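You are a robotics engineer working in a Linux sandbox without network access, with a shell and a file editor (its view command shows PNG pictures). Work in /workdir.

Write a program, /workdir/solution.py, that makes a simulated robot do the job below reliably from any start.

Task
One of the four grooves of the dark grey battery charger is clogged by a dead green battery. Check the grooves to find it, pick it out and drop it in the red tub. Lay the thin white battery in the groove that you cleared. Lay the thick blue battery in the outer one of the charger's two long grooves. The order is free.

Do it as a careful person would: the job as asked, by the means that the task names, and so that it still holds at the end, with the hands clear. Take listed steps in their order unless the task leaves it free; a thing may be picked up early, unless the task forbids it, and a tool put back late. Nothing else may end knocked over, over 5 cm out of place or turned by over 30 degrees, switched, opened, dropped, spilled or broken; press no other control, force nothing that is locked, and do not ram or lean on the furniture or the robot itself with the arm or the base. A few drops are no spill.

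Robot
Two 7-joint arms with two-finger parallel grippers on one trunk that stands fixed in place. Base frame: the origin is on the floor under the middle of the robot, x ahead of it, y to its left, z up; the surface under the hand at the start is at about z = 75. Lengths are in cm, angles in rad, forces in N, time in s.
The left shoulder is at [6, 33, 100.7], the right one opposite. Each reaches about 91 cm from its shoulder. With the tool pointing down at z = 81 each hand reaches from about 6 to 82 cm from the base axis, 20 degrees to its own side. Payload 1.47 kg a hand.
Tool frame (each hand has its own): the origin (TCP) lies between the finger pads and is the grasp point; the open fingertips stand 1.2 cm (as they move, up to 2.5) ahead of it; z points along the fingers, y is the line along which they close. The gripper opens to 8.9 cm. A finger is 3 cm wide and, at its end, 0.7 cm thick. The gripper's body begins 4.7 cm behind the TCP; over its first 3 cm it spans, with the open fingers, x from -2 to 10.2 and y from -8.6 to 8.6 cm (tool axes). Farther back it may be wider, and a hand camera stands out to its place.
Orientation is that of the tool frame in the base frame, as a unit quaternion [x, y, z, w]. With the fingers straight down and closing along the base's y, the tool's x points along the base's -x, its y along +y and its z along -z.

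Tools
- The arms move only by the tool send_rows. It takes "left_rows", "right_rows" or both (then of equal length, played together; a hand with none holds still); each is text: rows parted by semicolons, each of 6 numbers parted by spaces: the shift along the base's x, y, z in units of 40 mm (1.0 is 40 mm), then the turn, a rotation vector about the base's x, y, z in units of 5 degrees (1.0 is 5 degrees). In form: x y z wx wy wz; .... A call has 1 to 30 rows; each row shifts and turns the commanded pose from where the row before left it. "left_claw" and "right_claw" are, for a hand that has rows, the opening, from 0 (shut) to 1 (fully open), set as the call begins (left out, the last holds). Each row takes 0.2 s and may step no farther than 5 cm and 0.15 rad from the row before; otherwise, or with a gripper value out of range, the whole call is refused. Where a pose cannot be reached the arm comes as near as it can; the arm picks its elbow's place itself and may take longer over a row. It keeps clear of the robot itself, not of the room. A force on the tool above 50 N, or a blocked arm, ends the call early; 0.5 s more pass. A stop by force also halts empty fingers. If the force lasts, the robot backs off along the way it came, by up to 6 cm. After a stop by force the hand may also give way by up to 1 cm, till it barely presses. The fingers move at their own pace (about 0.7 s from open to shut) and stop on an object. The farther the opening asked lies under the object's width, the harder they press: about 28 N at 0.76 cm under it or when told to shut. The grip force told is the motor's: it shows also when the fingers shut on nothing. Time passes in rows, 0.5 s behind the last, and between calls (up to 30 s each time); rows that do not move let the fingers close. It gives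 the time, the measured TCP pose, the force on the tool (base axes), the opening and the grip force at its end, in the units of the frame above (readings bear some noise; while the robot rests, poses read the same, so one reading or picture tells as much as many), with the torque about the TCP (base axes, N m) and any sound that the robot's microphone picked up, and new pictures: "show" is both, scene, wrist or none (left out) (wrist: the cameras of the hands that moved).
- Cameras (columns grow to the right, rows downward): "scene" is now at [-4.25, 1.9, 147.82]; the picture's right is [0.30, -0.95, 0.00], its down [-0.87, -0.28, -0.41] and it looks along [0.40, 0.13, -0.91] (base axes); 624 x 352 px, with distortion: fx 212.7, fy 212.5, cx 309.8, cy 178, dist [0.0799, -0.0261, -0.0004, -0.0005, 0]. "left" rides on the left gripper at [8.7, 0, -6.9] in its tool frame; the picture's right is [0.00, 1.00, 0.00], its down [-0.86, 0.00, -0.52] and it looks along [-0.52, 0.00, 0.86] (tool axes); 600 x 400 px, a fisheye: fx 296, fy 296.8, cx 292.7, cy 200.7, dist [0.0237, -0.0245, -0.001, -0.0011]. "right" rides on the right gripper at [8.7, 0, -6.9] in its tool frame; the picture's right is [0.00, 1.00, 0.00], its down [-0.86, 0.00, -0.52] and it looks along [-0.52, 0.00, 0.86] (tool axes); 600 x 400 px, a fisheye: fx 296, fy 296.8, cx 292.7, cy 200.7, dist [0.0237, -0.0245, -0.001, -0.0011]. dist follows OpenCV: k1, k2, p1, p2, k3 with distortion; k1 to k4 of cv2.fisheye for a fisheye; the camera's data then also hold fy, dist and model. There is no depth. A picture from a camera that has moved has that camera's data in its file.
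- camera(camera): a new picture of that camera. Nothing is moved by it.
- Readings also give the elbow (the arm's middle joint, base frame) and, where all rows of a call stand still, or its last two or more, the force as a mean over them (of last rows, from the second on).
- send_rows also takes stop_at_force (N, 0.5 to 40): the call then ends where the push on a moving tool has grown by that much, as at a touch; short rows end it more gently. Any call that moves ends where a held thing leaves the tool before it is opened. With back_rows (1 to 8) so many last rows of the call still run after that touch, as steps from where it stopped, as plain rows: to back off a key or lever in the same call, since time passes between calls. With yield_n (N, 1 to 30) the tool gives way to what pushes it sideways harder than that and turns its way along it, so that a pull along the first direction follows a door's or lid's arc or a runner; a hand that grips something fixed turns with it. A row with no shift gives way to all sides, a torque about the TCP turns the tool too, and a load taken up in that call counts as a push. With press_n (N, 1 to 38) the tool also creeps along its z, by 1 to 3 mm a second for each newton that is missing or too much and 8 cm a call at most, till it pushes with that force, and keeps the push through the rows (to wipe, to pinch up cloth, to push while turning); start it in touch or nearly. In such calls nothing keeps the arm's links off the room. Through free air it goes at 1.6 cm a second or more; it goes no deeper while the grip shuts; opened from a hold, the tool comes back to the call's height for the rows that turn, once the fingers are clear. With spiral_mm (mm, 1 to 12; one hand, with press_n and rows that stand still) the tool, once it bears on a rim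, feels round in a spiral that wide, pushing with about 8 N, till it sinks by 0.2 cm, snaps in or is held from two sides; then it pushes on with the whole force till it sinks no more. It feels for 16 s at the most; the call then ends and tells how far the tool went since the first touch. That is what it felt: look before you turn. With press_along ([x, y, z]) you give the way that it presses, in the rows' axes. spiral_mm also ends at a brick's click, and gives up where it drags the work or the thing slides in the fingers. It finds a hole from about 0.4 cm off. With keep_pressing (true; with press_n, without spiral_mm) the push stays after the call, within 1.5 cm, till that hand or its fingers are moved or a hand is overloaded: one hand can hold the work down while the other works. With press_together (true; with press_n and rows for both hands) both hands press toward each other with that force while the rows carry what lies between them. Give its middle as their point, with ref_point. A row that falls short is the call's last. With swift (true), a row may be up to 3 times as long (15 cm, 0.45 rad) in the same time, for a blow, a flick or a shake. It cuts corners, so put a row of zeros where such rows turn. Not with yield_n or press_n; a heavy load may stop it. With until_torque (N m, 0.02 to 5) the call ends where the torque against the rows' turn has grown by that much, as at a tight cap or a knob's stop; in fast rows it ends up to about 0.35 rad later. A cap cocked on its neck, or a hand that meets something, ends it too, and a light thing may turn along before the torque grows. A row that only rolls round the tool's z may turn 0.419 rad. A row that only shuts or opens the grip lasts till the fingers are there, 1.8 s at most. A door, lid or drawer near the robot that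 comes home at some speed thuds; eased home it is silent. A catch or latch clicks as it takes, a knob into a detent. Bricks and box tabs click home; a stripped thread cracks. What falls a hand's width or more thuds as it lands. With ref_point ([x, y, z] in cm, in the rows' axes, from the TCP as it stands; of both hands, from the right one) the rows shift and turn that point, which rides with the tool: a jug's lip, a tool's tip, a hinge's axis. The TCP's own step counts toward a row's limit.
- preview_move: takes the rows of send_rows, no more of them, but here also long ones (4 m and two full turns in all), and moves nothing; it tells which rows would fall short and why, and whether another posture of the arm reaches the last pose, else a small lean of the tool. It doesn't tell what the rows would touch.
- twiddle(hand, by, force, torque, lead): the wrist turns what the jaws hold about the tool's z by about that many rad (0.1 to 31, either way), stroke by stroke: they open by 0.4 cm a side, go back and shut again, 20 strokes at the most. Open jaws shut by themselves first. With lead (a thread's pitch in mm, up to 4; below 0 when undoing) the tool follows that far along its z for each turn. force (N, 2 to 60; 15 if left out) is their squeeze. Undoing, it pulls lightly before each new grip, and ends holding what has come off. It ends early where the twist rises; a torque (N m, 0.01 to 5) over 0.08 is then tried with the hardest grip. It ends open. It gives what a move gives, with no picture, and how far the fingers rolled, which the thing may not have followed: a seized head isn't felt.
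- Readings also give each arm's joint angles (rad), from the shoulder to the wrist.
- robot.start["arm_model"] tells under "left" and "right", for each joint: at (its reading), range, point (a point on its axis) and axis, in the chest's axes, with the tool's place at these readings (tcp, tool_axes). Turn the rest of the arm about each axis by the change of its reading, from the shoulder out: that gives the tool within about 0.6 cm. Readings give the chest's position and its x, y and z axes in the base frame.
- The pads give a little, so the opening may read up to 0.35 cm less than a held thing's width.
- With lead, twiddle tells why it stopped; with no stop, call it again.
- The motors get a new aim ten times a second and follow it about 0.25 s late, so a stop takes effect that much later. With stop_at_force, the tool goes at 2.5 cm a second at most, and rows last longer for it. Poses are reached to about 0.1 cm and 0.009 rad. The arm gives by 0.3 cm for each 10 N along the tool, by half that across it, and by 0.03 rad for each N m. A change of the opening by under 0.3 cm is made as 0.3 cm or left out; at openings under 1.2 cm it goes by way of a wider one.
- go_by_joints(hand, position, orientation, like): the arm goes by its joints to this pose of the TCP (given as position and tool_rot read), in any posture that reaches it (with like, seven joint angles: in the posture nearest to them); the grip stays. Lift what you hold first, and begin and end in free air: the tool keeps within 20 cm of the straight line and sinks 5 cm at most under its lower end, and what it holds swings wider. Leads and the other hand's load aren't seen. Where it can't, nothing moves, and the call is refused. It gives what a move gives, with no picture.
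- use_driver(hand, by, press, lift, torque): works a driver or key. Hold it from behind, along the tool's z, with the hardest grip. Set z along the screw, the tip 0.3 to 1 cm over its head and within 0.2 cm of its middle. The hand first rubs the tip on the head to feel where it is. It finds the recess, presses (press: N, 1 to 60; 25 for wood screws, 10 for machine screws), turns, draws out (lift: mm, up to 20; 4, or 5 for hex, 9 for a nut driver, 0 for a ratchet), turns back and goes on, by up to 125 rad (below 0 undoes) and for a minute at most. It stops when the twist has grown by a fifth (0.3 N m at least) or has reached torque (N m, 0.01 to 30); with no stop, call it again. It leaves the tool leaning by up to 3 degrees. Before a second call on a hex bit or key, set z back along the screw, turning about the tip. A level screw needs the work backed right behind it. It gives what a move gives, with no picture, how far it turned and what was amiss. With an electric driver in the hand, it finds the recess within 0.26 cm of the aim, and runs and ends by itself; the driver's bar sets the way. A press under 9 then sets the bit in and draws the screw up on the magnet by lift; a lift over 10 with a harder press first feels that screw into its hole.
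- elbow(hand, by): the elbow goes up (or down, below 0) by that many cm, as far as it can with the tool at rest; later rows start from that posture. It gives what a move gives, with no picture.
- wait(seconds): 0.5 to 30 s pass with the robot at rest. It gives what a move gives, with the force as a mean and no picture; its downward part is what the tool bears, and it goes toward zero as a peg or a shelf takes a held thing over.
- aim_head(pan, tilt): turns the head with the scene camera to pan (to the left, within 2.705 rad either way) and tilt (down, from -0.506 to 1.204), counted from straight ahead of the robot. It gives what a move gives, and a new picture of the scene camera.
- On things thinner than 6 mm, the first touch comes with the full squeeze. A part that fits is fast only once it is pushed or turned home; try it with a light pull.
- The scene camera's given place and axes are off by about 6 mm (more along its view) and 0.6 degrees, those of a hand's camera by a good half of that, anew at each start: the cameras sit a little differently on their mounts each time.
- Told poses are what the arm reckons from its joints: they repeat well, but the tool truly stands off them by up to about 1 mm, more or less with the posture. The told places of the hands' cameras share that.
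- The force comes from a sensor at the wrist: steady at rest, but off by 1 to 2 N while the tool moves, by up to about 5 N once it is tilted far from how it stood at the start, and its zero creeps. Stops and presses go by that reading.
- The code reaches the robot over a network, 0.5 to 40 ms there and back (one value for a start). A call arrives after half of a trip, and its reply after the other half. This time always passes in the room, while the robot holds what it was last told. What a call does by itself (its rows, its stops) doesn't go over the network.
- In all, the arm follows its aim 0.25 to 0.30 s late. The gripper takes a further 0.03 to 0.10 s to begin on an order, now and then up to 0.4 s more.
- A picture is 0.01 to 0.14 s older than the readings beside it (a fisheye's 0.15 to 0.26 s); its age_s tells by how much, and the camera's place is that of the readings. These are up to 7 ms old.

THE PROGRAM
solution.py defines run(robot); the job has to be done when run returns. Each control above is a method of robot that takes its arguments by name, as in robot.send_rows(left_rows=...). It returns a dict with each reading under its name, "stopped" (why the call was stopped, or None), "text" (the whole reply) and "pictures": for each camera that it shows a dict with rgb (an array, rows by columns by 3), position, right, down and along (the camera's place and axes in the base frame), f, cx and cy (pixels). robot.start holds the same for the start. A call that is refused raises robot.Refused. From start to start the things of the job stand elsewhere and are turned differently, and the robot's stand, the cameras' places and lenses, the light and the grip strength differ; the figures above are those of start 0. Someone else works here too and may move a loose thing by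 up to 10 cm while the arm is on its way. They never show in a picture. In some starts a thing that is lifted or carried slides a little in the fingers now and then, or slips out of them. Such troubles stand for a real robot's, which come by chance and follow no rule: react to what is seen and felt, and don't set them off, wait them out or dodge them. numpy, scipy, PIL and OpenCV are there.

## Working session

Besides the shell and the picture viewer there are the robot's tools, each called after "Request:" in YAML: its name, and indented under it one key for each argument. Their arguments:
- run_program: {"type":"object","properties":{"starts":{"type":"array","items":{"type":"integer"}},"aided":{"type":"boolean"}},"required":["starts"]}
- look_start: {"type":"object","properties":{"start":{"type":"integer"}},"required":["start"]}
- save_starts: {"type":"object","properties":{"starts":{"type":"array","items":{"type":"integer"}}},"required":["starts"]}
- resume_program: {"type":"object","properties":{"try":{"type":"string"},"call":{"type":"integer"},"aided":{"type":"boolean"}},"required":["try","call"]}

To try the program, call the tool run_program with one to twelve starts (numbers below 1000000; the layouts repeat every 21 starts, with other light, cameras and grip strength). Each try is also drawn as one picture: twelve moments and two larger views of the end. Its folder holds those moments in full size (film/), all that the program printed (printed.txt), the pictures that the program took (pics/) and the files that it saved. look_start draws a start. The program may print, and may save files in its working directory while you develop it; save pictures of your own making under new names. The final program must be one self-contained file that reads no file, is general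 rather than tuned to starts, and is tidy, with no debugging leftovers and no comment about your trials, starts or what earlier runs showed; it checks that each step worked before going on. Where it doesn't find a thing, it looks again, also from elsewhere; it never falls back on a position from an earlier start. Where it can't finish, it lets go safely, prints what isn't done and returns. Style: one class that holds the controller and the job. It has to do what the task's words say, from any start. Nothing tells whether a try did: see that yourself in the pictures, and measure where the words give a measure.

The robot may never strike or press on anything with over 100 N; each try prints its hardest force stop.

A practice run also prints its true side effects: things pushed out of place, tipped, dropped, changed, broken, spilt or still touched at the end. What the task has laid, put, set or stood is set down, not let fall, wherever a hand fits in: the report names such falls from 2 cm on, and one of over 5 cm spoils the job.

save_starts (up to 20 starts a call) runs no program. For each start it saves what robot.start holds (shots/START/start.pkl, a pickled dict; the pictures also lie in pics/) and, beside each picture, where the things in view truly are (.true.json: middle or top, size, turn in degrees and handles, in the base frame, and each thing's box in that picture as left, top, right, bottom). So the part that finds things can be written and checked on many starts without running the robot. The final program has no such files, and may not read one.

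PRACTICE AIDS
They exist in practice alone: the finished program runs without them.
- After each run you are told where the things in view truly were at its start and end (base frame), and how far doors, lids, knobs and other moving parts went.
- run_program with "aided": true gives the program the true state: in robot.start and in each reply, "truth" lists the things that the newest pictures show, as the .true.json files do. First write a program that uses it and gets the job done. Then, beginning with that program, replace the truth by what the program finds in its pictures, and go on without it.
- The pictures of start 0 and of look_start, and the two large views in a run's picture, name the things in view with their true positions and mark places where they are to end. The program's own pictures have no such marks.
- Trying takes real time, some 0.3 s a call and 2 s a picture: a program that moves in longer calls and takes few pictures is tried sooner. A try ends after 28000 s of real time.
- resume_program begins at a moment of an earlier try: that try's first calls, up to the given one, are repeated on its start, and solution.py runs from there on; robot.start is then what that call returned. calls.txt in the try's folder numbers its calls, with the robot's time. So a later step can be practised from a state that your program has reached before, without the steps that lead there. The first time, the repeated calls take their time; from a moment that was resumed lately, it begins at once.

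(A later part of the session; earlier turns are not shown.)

```bash
cd /workdir && for d in runs/014*; do echo $d; grep -a -E "insert|press_home|EXC|calibrate t|load (T|F)" $d/log.txt | cut -c1-170 | head -50; done
```

```text
runs/014_start0
  40.5 calibrate table 75.03 mount [ 0.26  0.38  0.24  0.04 -0.14 -0.04] charger [56.98 -5.69 75.03 -3.  ] [-0.02  0.11  0.03  0.  ]
 132.5 insert/hover_over_groove hold err [ 0.04 -0.02  0.07] yaw -0.136173649318863 tilt 2.0 [-0.27  0.68  0.8   1.71 -0.57  1.   -2.36]
 139.0 insert/touch_down True h 5.54 [0.3, -0.1, 0.7]
 140.6 insert/slide 0.07 0.50 [-0.9, -0.7, 4.1] Ty 0.1 [ 3.15 -5.69  5.53]
 142.1 insert/slide 0.07 0.48 [-1.4, -0.7, 4.2] Ty 0.11 [ 3.24 -5.62  5.51]
 143.7 insert/slide 0.07 0.48 [-1.5, 0.2, 3.8] Ty 0.1 [ 3.26 -5.62  5.51]
 145.2 insert/slide 0.07 0.48 [-2.0, -0.2, 3.7] Ty 0.06 [ 3.41 -5.57  5.51]
 146.8 insert/slide 0.07 0.48 [-1.4, -0.1, 3.7] Ty 0.07 [ 3.44 -5.57  5.51]
 148.3 insert/slide 0.07 0.24 [-0.5, -0.3, 2.0] Ty 0.0 [ 3.5  -5.69  5.27]
 149.9 insert/slide 0.07 0.02 [-2.8, -0.4, 3.6] Ty -0.02 [ 3.48 -5.64  5.05]
 151.4 insert/slide 0 -0.01 [-2.5, -0.7, 6.4] Ty -0.1 [ 3.49 -5.63  5.02]
 151.4 insert/release before release [-2.5, -0.7, 6.4] true uvh [ 3.39 -5.53  2.8 ] yaw 0 tilt 2.0 spr [0.2] chg [57.  -5.8 75.  -3. ]
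 156.7 load/insert None true uvh [ 3.39 -5.53  2.8 ] yaw 0 tilt 2.0 spr [0.2] chg [57.  -5.8 75.  -3. ]
 159.7 press_home/sight_charger True [57.03 -5.67 75.03 -2.97] [0.03 0.13 0.03 0.03]
 176.3 press_home/touch_down EXC RuntimeError('the arm cannot reach its place') [ 60.13 -11.42  80.2   -2.52  -0.45] [-0.25  0.73  0.76  1.72 -0.61  0.93 -2.34]
 206.7 load/pick EXC RuntimeError('the fingers did not close on it') [ 60.03 -11.62  80.21  -2.75   0.11] [-0.1   0.65  0.56  1.74 -0.43  0.88 -2.44]
 235.0 load/pick EXC RuntimeError('the fingers did not close on it') [ 59.99 -11.54  80.26  -2.52   0.35] [-0.11  0.65  0.57  1.74 -0.43  0.88 -2.45]
 263.4 load/pick EXC RuntimeError('the fingers did not close on it') [ 60.03 -11.56  80.2   -2.75   0.35] [-0.1   0.66  0.57  1.73 -0.43  0.89 -2.45]
 291.8 load/pick EXC RuntimeError('the fingers did not close on it') [ 60.04 -11.45  80.19  -2.98   0.  ] [-0.11  0.66  0.58  1.74 -0.44  0.88 -2.43]
 323.1 load/pick EXC RuntimeError('the fingers did not close on it') [ 60.11 -11.48  80.24  -2.86   0.12] [-0.11  0.66  0.58  1.73 -0.45  0.89 -2.43]
 355.0 load/pick EXC RuntimeError('the fingers did not close on it') [ 60.07 -11.51  80.24  -2.86   0.  ] [-0.11  0.66  0.58  1.73 -0.45  0.89 -2.43]
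 383.5 load/pick EXC RuntimeError('the fingers did not close on it') [ 60.1  -11.46  80.11  -2.75   0.23] [-0.1   0.66  0.57  1.73 -0.44  0.89 -2.44]
 415.0 load/pick EXC RuntimeError('the fingers did not close on it') [ 60.01 -11.41  80.24  -3.21   0.12] [-0.11  0.66  0.58  1.74 -0.45  0.88 -2.43]
 443.5 load/pick EXC RuntimeError('the fingers did not close on it') [ 60.06 -11.4   80.12  -2.64  -0.11] [-0.11  0.66  0.58  1.74 -0.45  0.88 -2.43]
 478.5 insert/hover_over_groove hold err [-0.12 -0.05  0.03] yaw -0.36507966207844333 tilt 0.0 [ 0.1   0.78  0.62  1.46 -0.48  1.07 -2.28]
 484.1 insert/touch_down True h 6.27 [0.2, 0.7, 0.7]
 485.7 insert/slide 0.07 0.81 [-0.3, 0.2, 3.4] Ty 0.13 [2.04 5.74 6.26]
 487.2 insert/slide 0.07 0.80 [-0.7, 0.2, 3.3] Ty 0.13 [2.12 5.79 6.25]
 488.8 insert/slide 0.07 0.80 [-0.5, 1.0, 3.2] Ty 0.15 [2.14 5.8  6.25]
 490.3 insert/slide 0.07 0.80 [-0.9, 1.2, 3.2] Ty 0.1 [2.15 5.79 6.25]
 491.9 insert/slide 0.07 0.55 [-1.5, -0.1, 3.6] Ty 0.03 [2.26 5.71 6.  ]
 493.4 insert/slide 0.07 0.52 [-3.5, -0.9, 4.0] Ty 0.03 [2.26 5.75 5.97]
 494.9 insert/slide 0.07 0.50 [-3.4, 0.1, 3.8] Ty 0.07 [2.26 5.8  5.95]
 496.5 insert/slide 0.07 0.43 [-2.9, 0.4, 2.9] Ty 0.07 [2.33 5.8  5.88]
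 498.1 insert/slide 0.07 0.41 [-3.0, 0.3, 2.6] Ty 0.05 [2.33 5.81 5.86]
 499.6 insert/slide 0.07 0.33 [-3.7, 0.8, 4.4] Ty 0.05 [2.4  5.85 5.78]
 501.1 insert/slide 0 0.22 [-5.8, -0.5, 7.4] Ty -0.02 [2.41 5.88 5.67]
 501.1 insert/release before release [-5.8, -0.5, 7.4] true uvh [2.29 6.03 3.5 ] yaw 1 tilt 2.0 spr [0.16, 0.19] chg [57.2 -5.7 75.  -3. ]
 506.0 load/insert None true uvh [2.29 5.93 3.5 ] yaw 0 tilt 2.0 spr [0.16, 0.19] chg [57.2 -5.7 75.  -3. ]
 508.9 press_home/sight_charger True [57.21 -5.52 75.03 -3.15] [ 0.01  0.18  0.03 -0.15]
 525.6 press_home/touch_down EXC RuntimeError('the arm cannot reach its place') [59.9   0.09 80.77 -2.75  0.23] [ 0.12  0.83  0.6   1.45 -0.5   1.03 -2.27]
 556.5 load/pick EXC RuntimeError('the fingers did not close on it') [59.63  0.09 80.83 -3.55  0.  ] [ 0.1   0.82  0.62  1.46 -0.52  1.02 -2.24]
 585.9 load/pick EXC RuntimeError('the fingers did not close on it') [59.67  0.12 80.75 -3.55  0.11] [ 0.1   0.83  0.63  1.45 -0.53  1.03 -2.23]
 614.8 load/pick EXC RuntimeError('the fingers did not close on it') [59.81  0.29 80.83 -4.13 -0.34] [ 0.1   0.83  0.63  1.46 -0.53  1.02 -2.22]
 646.4 load/pick EXC RuntimeError('the fingers did not close on it') [59.78  0.3  80.73 -4.01  0.1 ] [ 0.11  0.83  0.62  1.44 -0.53  1.04 -2.22]
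 676.6 load/pick EXC RuntimeError('the fingers did not close on it') [59.73  0.24 80.66 -3.55 -0.13] [ 0.1   0.83  0.63  1.45 -0.54  1.03 -2.23]
 704.8 load/pick EXC RuntimeError('the fingers did not close on it') [59.74  0.29 80.63 -3.9   0.11] [ 0.1   0.84  0.63  1.45 -0.53  1.04 -2.22]
 732.7 load/pick EXC RuntimeError('the fingers did not close on it') [59.76  0.37 80.73 -4.24 -0.24] [ 0.11  0.83  0.62  1.45 -0.53  1.03 -2.22]
 761.4 load/pick EXC RuntimeError('the fingers did not close on it') [59.75  0.33 80.61 -3.44 -0.23] [ 0.1   0.83  0.63  1.46 -0.53  1.02 -2.23]
 788.9 load/pick EXC RuntimeError('the fingers did not close on it') [59.87  0.37 80.6  -3.55 -0.24] [ 0.11  0.84  0.62  1.44 -0.53  1.03 -2.23]
runs/014_start4
  43.5 calibrate table 75.02 mount [ 0.49  0.34 -0.2  -0.11  0.26  0.1 ] charger [ 57.07 -15.84  75.02  -2.94] [ 0.07 -0.04  0.02  0.06]
 139.0 insert/hover_over_groove hold err [-0.04  0.03 -0.02] yaw -0.021404906338005958 tilt 4.0 [-0.33  0.51  0.61  1.86 -0.37  0.89 -2.64]
 145.6 insert/touch_down True h 5.50 [0.2, 0.0, 0.5]
 147.2 insert/slide 0.07 0.45 [-0.8, -0.3, 3.9] Ty 0.11 [ 3.09 -5.65  5.48]
 148.7 insert/slide 0.07 0.46 [-0.6, -0.3, 3.7] Ty 0.12 [ 3.13 -5.64  5.49]
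 150.3 insert/slide 0.07 0.46 [-1.1, -0.1, 3.5] Ty 0.14 [ 3.24 -5.61  5.49]
 151.8 insert/slide 0.07 0.46 [-0.9, -0.1, 3.7] Ty 0.15 [ 3.27 -5.61  5.49]
 153.4 insert/slide 0.07 0.05 [-0.1, 0.7, 2.8] Ty 0.04 [ 3.32 -5.7   5.08]
 154.9 insert/slide 0 0.00 [-2.5, -0.1, 7.0] Ty -0.04 [ 3.32 -5.7   5.03]
 154.9 insert/release before release [-2.5, -0.1, 7.0] true uvh [ 3.3  -5.73  2.8 ] yaw 0 tilt 5.0 spr [0.21] chg [ 57.  -15.8  75.   -3. ]
 159.9 load/insert None true uvh [ 3.3  -5.73  2.8 ] yaw 0 tilt 5.0 spr [0.21] chg [ 57.  -15.8  75.   -3. ]
 163.0 press_home/sight_charger True [ 57.04 -15.83  75.02  -2.98] [ 0.04 -0.03  0.02  0.02]
 179.3 press_home/touch_down EXC RuntimeError('the arm cannot reach its place') [ 60.16 -21.57  80.15  -2.86  -0.24] [-0.3   0.57  0.57  1.87 -0.42  0.82 -2.6 ]
 210.8 load/pick EXC RuntimeError('the fingers did not close on it') [ 60.12 -21.86  80.23  -2.98   0.23] [-0.21  0.53  0.45  1.88 -0.31  0.8  -2.68]
 240.2 load/pick EXC RuntimeError('the fingers did not close on it') [ 60.07 -21.78  80.12  -2.75  -0.23] [-0.2   0.53  0.45  1.89 -0.32  0.79 -2.68]
 269.4 load/pick EXC RuntimeError('the fingers did not close on it') [ 60.23 -21.86  80.04  -2.86  -0.34] [-0.21  0.54  0.45  1.88 -0.32  0.79 -2.68]
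 298.8 load/pick EXC RuntimeError('the fingers did not close on it') [ 60.09 -21.85  80.25  -2.98  -0.11] [-0.21  0.53  0.46  1.89 -0.32  0.79 -2.68]
 328.0 load/pick EXC RuntimeError('the fingers did not close on it') [ 60.07 -21.95  80.23  -2.75  -0.12] [-0.22  0.54  0.47  1.88 -0.33  0.8  -2.67]
 357.7 load/pick EXC RuntimeError('the fingers did not close on it') [ 60.06 -21.86  80.19  -3.21   0.11] [-0.22  0.54  0.46  1.88 -0.33  0.8  -2.67]
 387.2 load/pick EXC RuntimeError('the fingers did not close on it') [ 60.1  -21.83  80.23  -2.98   0.  ] [-0.21  0.53  0.46  1.88 -0.32  0.8  -2.67]
 416.4 load/pick EXC RuntimeError('the fingers did not close on it') [ 60.24 -21.81  80.18  -2.75  -0.24] [-0.2   0.54  0.45  1.88 -0.32  0.8  -2.67]
 445.6 load/pick EXC RuntimeError('the fingers did not close on it') [ 60.12 -21.74  80.23  -2.75  -0.13] [-0.2   0.53  0.45  1.88 -0.32  0.8  -2.67]
 479.8 insert/hover_over_groove hold err [0.08 0.   0.06] yaw -0.1359220086056041 tilt 0.0 [ 0.07  0.55  0.39  1.73 -0.26  0.91 -2.53]
 485.6 insert/touch_down True h 6.29 [0.7, 0.2, 0.1]
 487.1 insert/slide 0.07 0.80 [-0.2, -0.3, 4.2] Ty 0.26 [2.08 5.74 6.25]
 488.7 insert/slide 0.07 0.80 [-0.3, -0.5, 3.3] Ty 0.23 [2.12 5.76 6.25]
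 490.2 insert/slide 0.07 0.81 [-0.2, -0.4, 3.3] Ty 0.24 [2.17 5.77 6.26]
 491.8 insert/slide 0.07 0.81 [-0.2, -0.5, 3.4] Ty 0.25 [2.19 5.79 6.26]
 493.3 insert/slide 0.07 0.50 [-0.3, -0.3, 2.0] Ty 0.12 [2.27 5.8  5.95]
 494.9 insert/slide 0.07 0.45 [-0.5, -0.4, 3.4] Ty 0.12 [2.27 5.81 5.9 ]
 496.4 insert/slide 0.07 0.37 [-1.5, 0.3, 2.9] Ty 0.13 [2.26 5.78 5.82]
 498.0 insert/slide 0.07 0.29 [-0.9, 1.4, 1.0] Ty 0.15 [2.33 5.81 5.74]
 499.6 insert/slide 0.07 0.27 [-2.6, 0.3, 2.7] Ty 0.17 [2.45 5.78 5.72]
 501.1 insert/slide 0.07 0.26 [-3.0, 0.4, 2.8] Ty 0.17 [2.46 5.78 5.71]
 502.7 insert/slide 0 -0.01 [-4.7, -0.7, 7.5] Ty 0.09 [2.52 5.8  5.44]
 502.7 insert/release before release [-4.7, -0.7, 7.5] true uvh [2.3  5.77 3.3 ] yaw 1 tilt 2.0 spr [0.21, 0.18] chg [ 57.3 -15.9  75.   -4. ]
 507.6 load/insert None true uvh [2.3  5.77 3.3 ] yaw 1 tilt 2.0 spr [0.21, 0.18] chg [ 57.3 -15.9  75.   -4. ]
 510.9 press_home/sight_charger True [ 57.33 -15.93  75.02  -3.68] [ 0.03 -0.03  0.02  0.32]
 527.8 press_home/touch_down EXC RuntimeError('the arm cannot reach its place') [ 60.12 -10.26  80.75  -3.55  -0.33] [ 0.07  0.61  0.38  1.72 -0.28  0.86 -2.5 ]
 558.3 load/pick EXC RuntimeError('the fingers did not close on it') [ 59.9  -10.41  80.59  -4.13   0.12] [-0.1   0.66  0.59  1.72 -0.45  0.9  -2.4 ]
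 587.2 load/pick EXC RuntimeError('the fingers did not close on it') [ 59.93 -10.36  80.68  -3.9   -0.11] [-0.08  0.66  0.57  1.72 -0.44  0.9  -2.4 ]
 616.8 load/pick EXC RuntimeError('the fingers did not close on it') [ 59.92 -10.43  80.59  -4.24   0.02] [-0.09  0.66  0.58  1.72 -0.44  0.89 -2.4 ]
 646.0 load/pick EXC RuntimeError('the fingers did not close on it') [ 60.   -10.53  80.64  -4.24  -0.33] [-0.09  0.65  0.57  1.73 -0.43  0.88 -2.4 ]
 675.3 load/pick EXC RuntimeError('the fingers did not close on it') [ 59.91 -10.46  80.8   -4.13   0.  ] [-0.11  0.66  0.6   1.72 -0.46  0.91 -2.39]
 705.6 load/pick EXC RuntimeError('the fingers did not close on it') [ 59.99 -10.41  80.63  -4.59  -0.23] [-0.09  0.66  0.58  1.72 -0.45  0.9  -2.38]
 734.6 load/pick EXC RuntimeError('the fingers did not close on it') [ 59.96 -10.4   80.65  -4.47  -0.01] [-0.08  0.66  0.56  1.72 -0.43  0.9  -2.39]
 762.6 load/pick EXC RuntimeError('the fingers did not close on it') [ 59.99 -10.43  80.65  -4.01   0.35] [-0.09  0.66  0.58  1.71 -0.44  0.9  -2.4 ]
 790.5 load/pick EXC RuntimeError('the fingers did not close on it') [ 59.99 -10.37  80.84  -4.13  -0.12] [-0.08  0.66  0.57  1.71 -0.44  0.9  -2.4 ]
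```

```bash
cd /workdir && wc -l dev/main.py dev/tail.py && sed -n 1,420p dev/main.py
```

```text
  815 dev/main.py
   51 dev/tail.py
  866 total
"""Clears the clogged groove of a battery charger and lays two batteries in the charger.

The right arm does the work and finds everything with its hand camera. Lengths are in cm, angles
in degrees. A thing's pose is (x, y, z, yaw), a battery's (x, y, z, yaw, tilt), its yaw pointing
to its plus end. The hand's yaw points away from its camera, and its pitch raises the camera.
"""
import math
from collections import namedtuple

import cv2
import numpy as np
from scipy.optimize import least_squares
from scipy.spatial.transform import Rotation

UP = np.array([0.0, 0.0, 1.0])

# The robot. Offsets are in the tool frame.
SHOULDER = np.array([6.0, -33.0])
CAMERA_OFFSET = np.array([8.7, 0.0, -6.9])
MOUNT_SPREAD = np.array([0.25, 0.25, 0.55, 0.25, 0.25, 0.25])
FULL_OPENING = 8.9
TIP_OPEN, TIP_SHUT, FINGER_HALF_WIDTH = 2.5, 2.4, 1.5
LEFT_REST = (22.0, 62.0, 112.0)
RIGHT_REST = (45.0, -20.0, 105.0)
NOMINAL_TABLE = 75.0
SURVEY_POINTS = ((45, -8), (38, 20), (35, -28), (62, 15), (65, -22), (28, -3), (30, 38))

# Heights above the table: fingertips in free travel, and a carried battery.
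TRAVEL_H, CARRY_H = 8.2, 4.8
TUB_SIDE, TUB_H = 9.5, 7.0

# sleeve: the coloured length; bite: how far the fingertips reach below the axis;
# plus_print: the stretch, counted from the middle, that bears print on the plus half only.
Battery = namedtuple("Battery", "colour length diameter sleeve bite plus_print")
GREEN = Battery("green", 4.45, 1.05, 3.85, 0.4, (1.2, 1.8))
WHITE = Battery("white", 4.45, 1.05, 4.3, 0.3, (1.2, 1.8))
BLUE = Battery("blue", 6.5, 1.65, 5.85, 0.45, (0.6, 2.6))

# The charger in its own frame: u along the grooves toward their plus ends, v to the left,
# h above the table. spring: u of the spring plate at rest; mark: half the printed plus sign.
Groove = namedtuple("Groove", "v width length rim spring mark")
GROOVES = (Groove(-5.7, 1.3, 4.45, 2.53, 1.27, 0.33), Groove(-2.2, 1.3, 4.45, 2.53, 1.27, 0.33),
           Groove(1.7, 1.9, 6.5, 2.95, -0.76, 0.5), Groove(5.7, 1.9, 6.5, 2.95, -0.76, 0.5))
OUTER_LONG_GROOVE = GROOVES[3]
CHARGER_HALF = (6.6, 7.9)
PLUS_U = 5.53
FLOOR_H, DECK_H = 1.8, 2.5
BARE_DECK = (-1.5, -4.0)
DISPLAY_U, DISPLAY_V = (-5.23, -3.14), 7.29

View = namedtuple("View", "rgb origin axes focal centre dist")


# Geometry

def heading(yaw, tilt=0.0):
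    yaw, tilt = math.radians(yaw), math.radians(tilt)
    return np.array([math.cos(yaw) * math.cos(tilt), math.sin(yaw) * math.cos(tilt), math.sin(tilt)])


def wrap(angle, around=0.0):
    return (angle - around + 180.0) % 360.0 - 180.0 + around


def attitude(yaw, pitch):
    return Rotation.from_euler("ZY", [yaw, pitch + 180.0], degrees=True)


def bearing(point):
    """Direction and horizontal distance of a point from the right shoulder."""
    dx, dy = np.asarray(point[:2]) - SHOULDER
    return math.degrees(math.atan2(dy, dx)), math.hypot(dx, dy)


def apart(a, b):
    return math.hypot(a[0] - b[0], a[1] - b[1])


def place(pose, u, v, h):
    """Base coordinates of points given along, to the left of and above a pose."""
    u, v, h = (np.asarray(a, float)[..., None] for a in (u, v, h))
    return np.asarray(pose[:3]) + u * heading(pose[3]) + v * heading(pose[3] + 90) + h * UP


def relative(pose, point):
    """The inverse of `place`, for one point."""
    return np.array([heading(pose[3]), heading(pose[3] + 90), UP]) @ (point[:3] - pose[:3])


def grid(half_u, half_v, step):
    return np.meshgrid(*(np.arange(-round(h / step), round(h / step) + 1) * step
                         for h in (half_u, half_v)), indexing="ij")


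def box(u, v, half_u, half_v, blur):
    """A soft-edged rectangle around the origin: 1 inside, 0 outside."""
    return (np.clip(0.5 + (half_u - abs(u)) / blur, 0, 1)
            * np.clip(0.5 + (half_v - abs(v)) / blur, 0, 1))


# Pictures

def make_view(picture, mount):
    """A fisheye picture whose told place is corrected by `mount` (shift and turn, camera axes)."""
    axes = Rotation.from_matrix(np.array([picture[k] for k in ("right", "down", "along")]).T)
    return View(picture["rgb"], picture["position"] + axes.apply(mount[:3]),
                (axes * Rotation.from_rotvec(mount[3:], degrees=True)).as_matrix(),
                np.array([picture["f"], picture["fy"]]), np.array([picture["cx"], picture["cy"]]),
                picture["dist"])


def project(view, points):
    q = (points - view.origin) @ view.axes
    radius = np.hypot(q[..., 0], q[..., 1]) + 1e-9
    angle = np.minimum(np.arctan2(radius, q[..., 2]), 1.4)
    bent = angle * np.polyval([*view.dist[3::-1], 1.0], angle * angle)
    return q[..., :2] * (bent / radius)[..., None] * view.focal + view.centre


def sample(view, points):
    """Colours at a 2-d array of points; black outside the picture."""
    pixels = project(view, points).astype(np.float32)
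    return cv2.remap(view.rgb.astype(np.float32), pixels, None, cv2.INTER_LINEAR)


def likeness(colours, colour, table_colour):
    """How much pixels look like a named colour, 0 to 1; the table's colour evens out the light."""
    r, g, b = np.moveaxis(np.log((colours + 6) / (table_colour + 6)), -1, 0)
    value, low, high = {"white": (np.minimum(b - 0.4 * r, r + 0.5), 0.0, 0.4),
                        "blue": (b - g, 0.35, 0.9),
                        "green": (g - (r + b) / 2, 0.1, 0.4),
                        "red": (r - g, 0.45, 0.85)}[colour]
    return np.clip((value - low) / (high - low), 0, 1).astype(np.float32)


def best_match(image, template):
    """Correlation and (row, column) offset from the image's middle of a template's best place."""
    scores = cv2.matchTemplate(image.astype(np.float32), template.astype(np.float32),
                               cv2.TM_CCOEFF_NORMED)
    at = np.array(np.unravel_index(np.argmax(scores), scores.shape))
    return scores[tuple(at)], at - (np.array(scores.shape) - 1) / 2


# Seeing the charger

def charger_sketch(u, v):
    """The charger's rough brightness from above, on a table of brightness 1."""
    shade = 1 - 0.55 * box(u, v, *CHARGER_HALF, 0.3)
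    shade += 0.25 * box(u - np.mean(DISPLAY_U), v, np.ptp(DISPLAY_U) / 2, DISPLAY_V, 0.3)
    for g in GROOVES:
        shade -= 0.27 * box(u - PLUS_U + g.length / 2, v - g.v,
                            g.length / 2 + 0.1, g.width / 2 + 0.1, 0.3)
    return shade


def match_charger(view, around, reach, turns):
    """Correlation and pose of the sketch's best place within `reach` of a pose."""
    step = 0.1 if reach < 5 else 0.3
    u, v = grid(reach + 11, reach + 11, step)
    image = np.log(sample(view, place(around, u, v, DECK_H - 0.2)).mean(-1) + 10)
    u, v = grid(*((11, 11) if max(np.abs(turns)) > 10 else np.add(CHARGER_HALF, 0.9)), step)
    found = []
    for turn in turns:
        c, s, _ = heading(turn)
        score, at = best_match(image, np.log(charger_sketch(c * u + s * v, c * v - s * u) + 0.1))
        found.append((score, np.array([*place(around, *(at * step), 0), wrap(around[3] + turn)])))
    return max(found, key=lambda f: f[0])


def charger_marks(step):
    """The charger's landmarks: (u, v), a template, and the groove that holds the mark."""
    for g in GROOVES:
        u, v = grid(1.4 * g.mark, 1.25 * g.mark, step)
        plus = np.maximum(box(u, v, g.mark, 0.22 * g.mark, 0.1), box(u, v, 0.22 * g.mark, g.mark, 0.1))
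        yield (5.4 - 1.3 * g.mark, g.v), plus, g
        if g.length > 5:
            u, v = grid(0.5, 0.65, step)
            yield (0.14, g.v), box(u, v, 0.22, 0.42, 0.1), g
    u, v = grid(0.45, 0.45, step)
    for side_u, edge_u in zip((-1, 1), DISPLAY_U):
        for side_v in (-1, 1):
            outside = np.maximum(side_u * u, side_v * v)
            corner = np.interp(outside, [-0.05, 0.05, 0.14, 0.24], [1, 0, 0, 0.45])
            yield (edge_u, side_v * DISPLAY_V), corner, None


def sight_marks(view, pose, reach):
    """The landmarks seen within `reach` of where `pose` puts them: rows of u, v, column, row."""
    step = 0.025
    seen = []
    for mark, template, groove in charger_marks(step):
        if groove:
            _, aside, above = relative(pose, view.origin) - (*mark, FLOOR_H)
            hidden = abs(aside) / above * (groove.rim - FLOOR_H)
            if hidden > groove.width / 2 - 0.7 * groove.mark:
                continue
        u, v = grid(*((np.array(template.shape) - 1) / 2 * step + reach), step)
        patch = sample(view, place(pose, mark[0] + u, mark[1] + v, FLOOR_H)).mean(-1)
        score, at = best_match(np.log(patch + 10), template)
        if score > 0.65 and abs(at * step).max() < reach - step:
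            seen.append([*mark, *project(view, place(pose, *(mark + at * step), FLOOR_H))])
    return np.reshape(seen, (-1, 4))


def fit_charger(pictures, pose, mount, spread):
    """Fits the charger's pose to its landmarks, and the camera's mount within `spread`.

    Returns the pose, the mount and the least number of landmarks that agree in a picture.
    """
    def unpack(x):
        return np.array([x[0], x[1], pose[2], x[2]]), mount + x[3:] * spread

    def misses(x):
        new_pose, new_mount = unpack(x)
        return [project(make_view(p, new_mount), place(new_pose, *m[:, :2].T, FLOOR_H)) - m[:, 2:]
                for p, m in zip(pictures, marks)]

    def solve(x):
        return least_squares(lambda x: np.append(np.concatenate(misses(x)), 0.5 * x[3:]), x,
                             loss="soft_l1", f_scale=0.7).x

    def first_sight(view):
        matched = match_charger(view, pose, 2.0, np.arange(-6, 7, 1.5))[1]
        return max((sight_marks(view, guess, 0.5) for guess in (pose, matched)), key=len)

    marks = [first_sight(make_view(p, mount)) for p in pictures]
    x = solve(np.array([pose[0], pose[1], pose[3], *np.zeros(6)]))
    marks = [sight_marks(make_view(p, unpack(x)[1]), unpack(x)[0], 0.3) for p in pictures]
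    x = solve(x)
    return *unpack(x), min(np.sum(np.hypot(*m.T) < 2.0) for m in misses(x))


# Seeing the tub and the batteries

def spot_tub(view, around, reach, table_colour):
    """The pose of the largest red footprint, and whether it has the tub's size; or None."""
    step = 0.2
    u, v = grid(reach, reach, step)
    red = [likeness(sample(view, place(around, u, v, h)), "red", table_colour) > 0.5
           for h in (0.4, TUB_H - 0.2)]
    solid = [cv2.morphologyEx(r.astype(np.uint8), cv2.MORPH_CLOSE, np.ones((15, 15))) for r in red]
    outlines, _ = cv2.findContours(solid[0] & solid[1], cv2.RETR_EXTERNAL, cv2.CHAIN_APPROX_SIMPLE)
    outline = max(outlines, key=cv2.contourArea, default=None)
    if outline is None or cv2.contourArea(outline) * step ** 2 < 12:
        return None
    (column, row), sides, angle = cv2.minAreaRect(outline)
    middle = place(around, u[0, 0] + row * step, v[0, 0] + column * step, 0)
    return np.array([*middle, around[3] - angle]), abs(np.multiply(sides, step) - TUB_SIDE).max() < 1.3


def spot_battery(view, battery, around, reach, table_colour):
    """Score and pose of the bar of the battery's size that stands out most on all four sides."""
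    step = 0.15
    u, v = grid(reach, reach, step)
    half_u, half_v = round(battery.sleeve / 2 / step), round(battery.diameter / 2 / step)
    margin = 4
    found = []
    for yaw in range(0, 180, 10):
        frame = (*around[:3], yaw)
        image = likeness(sample(view, place(frame, u, v, 0)), battery.colour, table_colour)
        halves = cv2.blur(image, (2 * half_v - 1, half_u | 1))
        sides = cv2.blur(image, (3, 2 * half_u + 1))
        ends = cv2.blur(image, (2 * half_v + 1, 3))
        inside = np.minimum(*(np.roll(halves, s * (half_u // 2), 0) for s in (-1, 1)))
        outside = np.max([np.roll(sides, s * (half_v + margin), 1) for s in (-1, 1)]
                         + [np.roll(ends, s * (half_u + margin), 0) for s in (-1, 1)], 0)
        score = cv2.blur(inside - outside, (3, 3))
        at = np.unravel_index(np.argmax(score), score.shape)
        found.append((score[at], np.array([*place(frame, u[at], v[at], 0), yaw, 0.0])))
    return max(found, key=lambda f: f[0])


def sleeve_mask(view, points, battery, pose, blur):
    """1 where the line of sight to a point meets the battery's sleeve, else 0, with soft edges."""
    sight = points - view.origin
    sight /= np.linalg.norm(sight, axis=-1, keepdims=True)
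    axis, radius = heading(*pose[3:]), battery.diameter / 2
    across = np.cross(sight, axis)
    sine = np.linalg.norm(across, axis=-1)
    offset = view.origin - pose[:3]
    aside = across @ offset / sine
    bulge = np.sqrt(np.maximum(radius ** 2 - aside ** 2, 0))
    along = (np.cross(across, sight) @ offset / sine - (sight @ axis) * bulge) / sine
    return box(along, aside, battery.sleeve / 2, radius, blur)


def fit_battery(views, battery, pose, table_colour):
    """The battery's pose that fits the views best, and its least correlation with them.

    Height and tilt are fitted only from more than one view.
    """
    def standard(a):
        return (a - a.mean()).ravel() / (a.std() * math.sqrt(a.size) + 1e-6)

    def misses(x):
        return [standard(sleeve_mask(v, points, battery, pose + x * free, blur)) - image
                for v, image in zip(views, images)]

    several = len(views) > 1
    free = np.array([1, 1, several, 20, 20 * several])
    u, v = grid(battery.length / 2 + 1.0, battery.diameter / 2 + 0.8, 0.08)
    for blur in (0.6, 0.25, 0.15):
        points = place(pose, u, v, 0)
        images = [standard(likeness(sample(w, points), battery.colour, table_colour)) for w in views]
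        x = least_squares(lambda x: np.append(misses(x), 0.03 * x), np.zeros(5), max_nfev=15).x
        worst = min(1 - miss @ miss / 2 for miss in misses(x))
        pose = pose + x * free
    return pose, worst


def plus_print_ratio(view, battery, pose):
    """How much more print the battery shows toward its yaw than toward its other end."""
    near, far = battery.plus_print
    u, v = grid((far - near) / 2, 0.3 * battery.diameter, 0.05)
    top = np.sqrt(battery.diameter ** 2 / 4 - v ** 2)
    detail = []
    for side in (1, -1):
        along = u + side * (near + far) / 2
        points = place(pose, along, v, top + along * heading(*pose[3:])[2])
        patch = cv2.GaussianBlur(np.log(sample(view, points).mean(-1) + 10), None, 1.5)
        detail.append(np.diff(patch, axis=0).std(0).mean())
    return detail[0] / (detail[1] + 1e-9)


class ChargerJob:
    """The controller and the job. A step that fails raises RuntimeError and is tried anew."""

    def __init__(self, robot):
        self.robot = robot
        self.reading = robot.start
        self.troubles = (RuntimeError, robot.Refused)
        self.mount = np.zeros(6)
        self.table = NOMINAL_TABLE
        self.table_colour = None
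        self.charger = None
        self.tub = None
        self.grooves = {BLUE: OUTER_LONG_GROOVE}
        self.last_seen = {}
        self.pressed_home = set()
        self.held = None
        self.hold = None

    # The arm

    def hand(self):
        """Position, yaw and pitch of the hand; the yaw counts the wrist's full turns."""
        position = np.array(self.reading["right_position"])
        turn = Rotation.from_quat(self.reading["right_tool_rot"]) * attitude(0, 0).inv()
        yaw, pitch, _ = turn.as_euler("ZYX", degrees=True)
        wrist = math.degrees(self.reading["right_joint angles"][6])
        return position, wrap(yaw, bearing(position)[0] - 180 - wrist), pitch

    @staticmethod
    def reachable_yaw(yaw, point):
        """That yaw, in the turn of the wrist that reaches it at a point."""
        return wrap(yaw, bearing(point)[0] - 155)

    def send(self, rows, **options):
        """Plays rows of shift and turn; True if a guard's touch ended them."""
        text = ";".join(" ".join(f"{x:.5f}" for x in np.divide(row, [4, 4, 4, 5, 5, 5])) for row in rows)
        self.reading = self.robot.send_rows(right_rows=text, **options)
        if self.held and self.reading["right_grip_width"] < self.held.diameter - 0.4:
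            battery, self.held = self.held, None
            self.last_seen[battery] = np.array([*self.hand()[0], self.hand()[1], 0.0])
            raise RuntimeError("it slipped out of the fingers")
        if self.reading["stopped"] and "stop_at_force" not in options:
            raise RuntimeError(f"the arm was stopped: {self.reading['stopped']}")
        return bool(self.reading["stopped"])

    def move(self, position, yaw=None, pitch=None, step=None, must_arrive=True, **options):
        """Moves the hand in a straight line; True if a guard's touch ended the move."""
        _, start_yaw, start_pitch = self.hand()
        goal = np.array([*position, start_yaw if yaw is None else yaw,
                         start_pitch if pitch is None else pitch])
        step = step or (2.0 if self.held else 3.0)
        for _ in range(6):
            start = np.hstack(self.hand())
            way = goal - start
            count = max(1, math.ceil(max(np.linalg.norm(way[:3]) / step, math.hypot(*way[3:]) / 7.5)))
            turns = [Rotation.from_quat(self.reading["right_tool_rot"])]
            turns += [attitude(*(start + way * k / count)[3:]) for k in range(1, count + 1)]
            rows = [[*way[:3] / count, *(b * a.inv()).as_rotvec(degrees=True)]
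                    for a, b in zip(turns, turns[1:])]
            if self.send((rows + [np.zeros(6)] * 2)[:30], **options):
                return True
            left = abs(goal - np.hstack(self.hand()))
            if left[:3].max() < 0.2 and left[3:].max() < 1.5:
                return False
        if must_arrive:
            raise RuntimeError("the arm cannot reach its place")
        return False

    def lift(self, rise, **options):
        return self.move(self.hand()[0] + rise * UP, **options)

    def touch_down(self, depth, force):
        """Lowers the hand slowly by `depth` at most; True if it met something."""
        return self.lift(-depth, step=0.1, stop_at_force=force)

    def rise_to(self, height):
        """Raises the fingertips to a height above the table, unless they are above it."""
        rise = self.table + height + TIP_OPEN - self.hand()[0][2]
        if rise > 0.2:
            self.lift(rise, step=1.0)

    def open_to(self, width):
        self.send([np.zeros(6)] * 5, right_claw=width / FULL_OPENING)

    def park_left_arm(self):
        row = (np.array(LEFT_REST) - self.reading["left_position"]) / 4 / 20
        self.reading = self.robot.send_rows(left_rows=";".join(["%.4f %.4f %.4f 0 0 0" % tuple(row)] * 20))

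    def go_to_rest(self):
        """Takes the right hand up and away, in a posture that leaves all joints room."""
        self.rise_to(22)
        self.reading = self.robot.go_by_joints(
            hand="right", position=list(RIGHT_REST), orientation=attitude(-90, 0).as_quat().tolist(),
            like=[-0.3, 0.4, 0.8, 1.8, -0.3, 1.2, -1.0])

    # Looking
```

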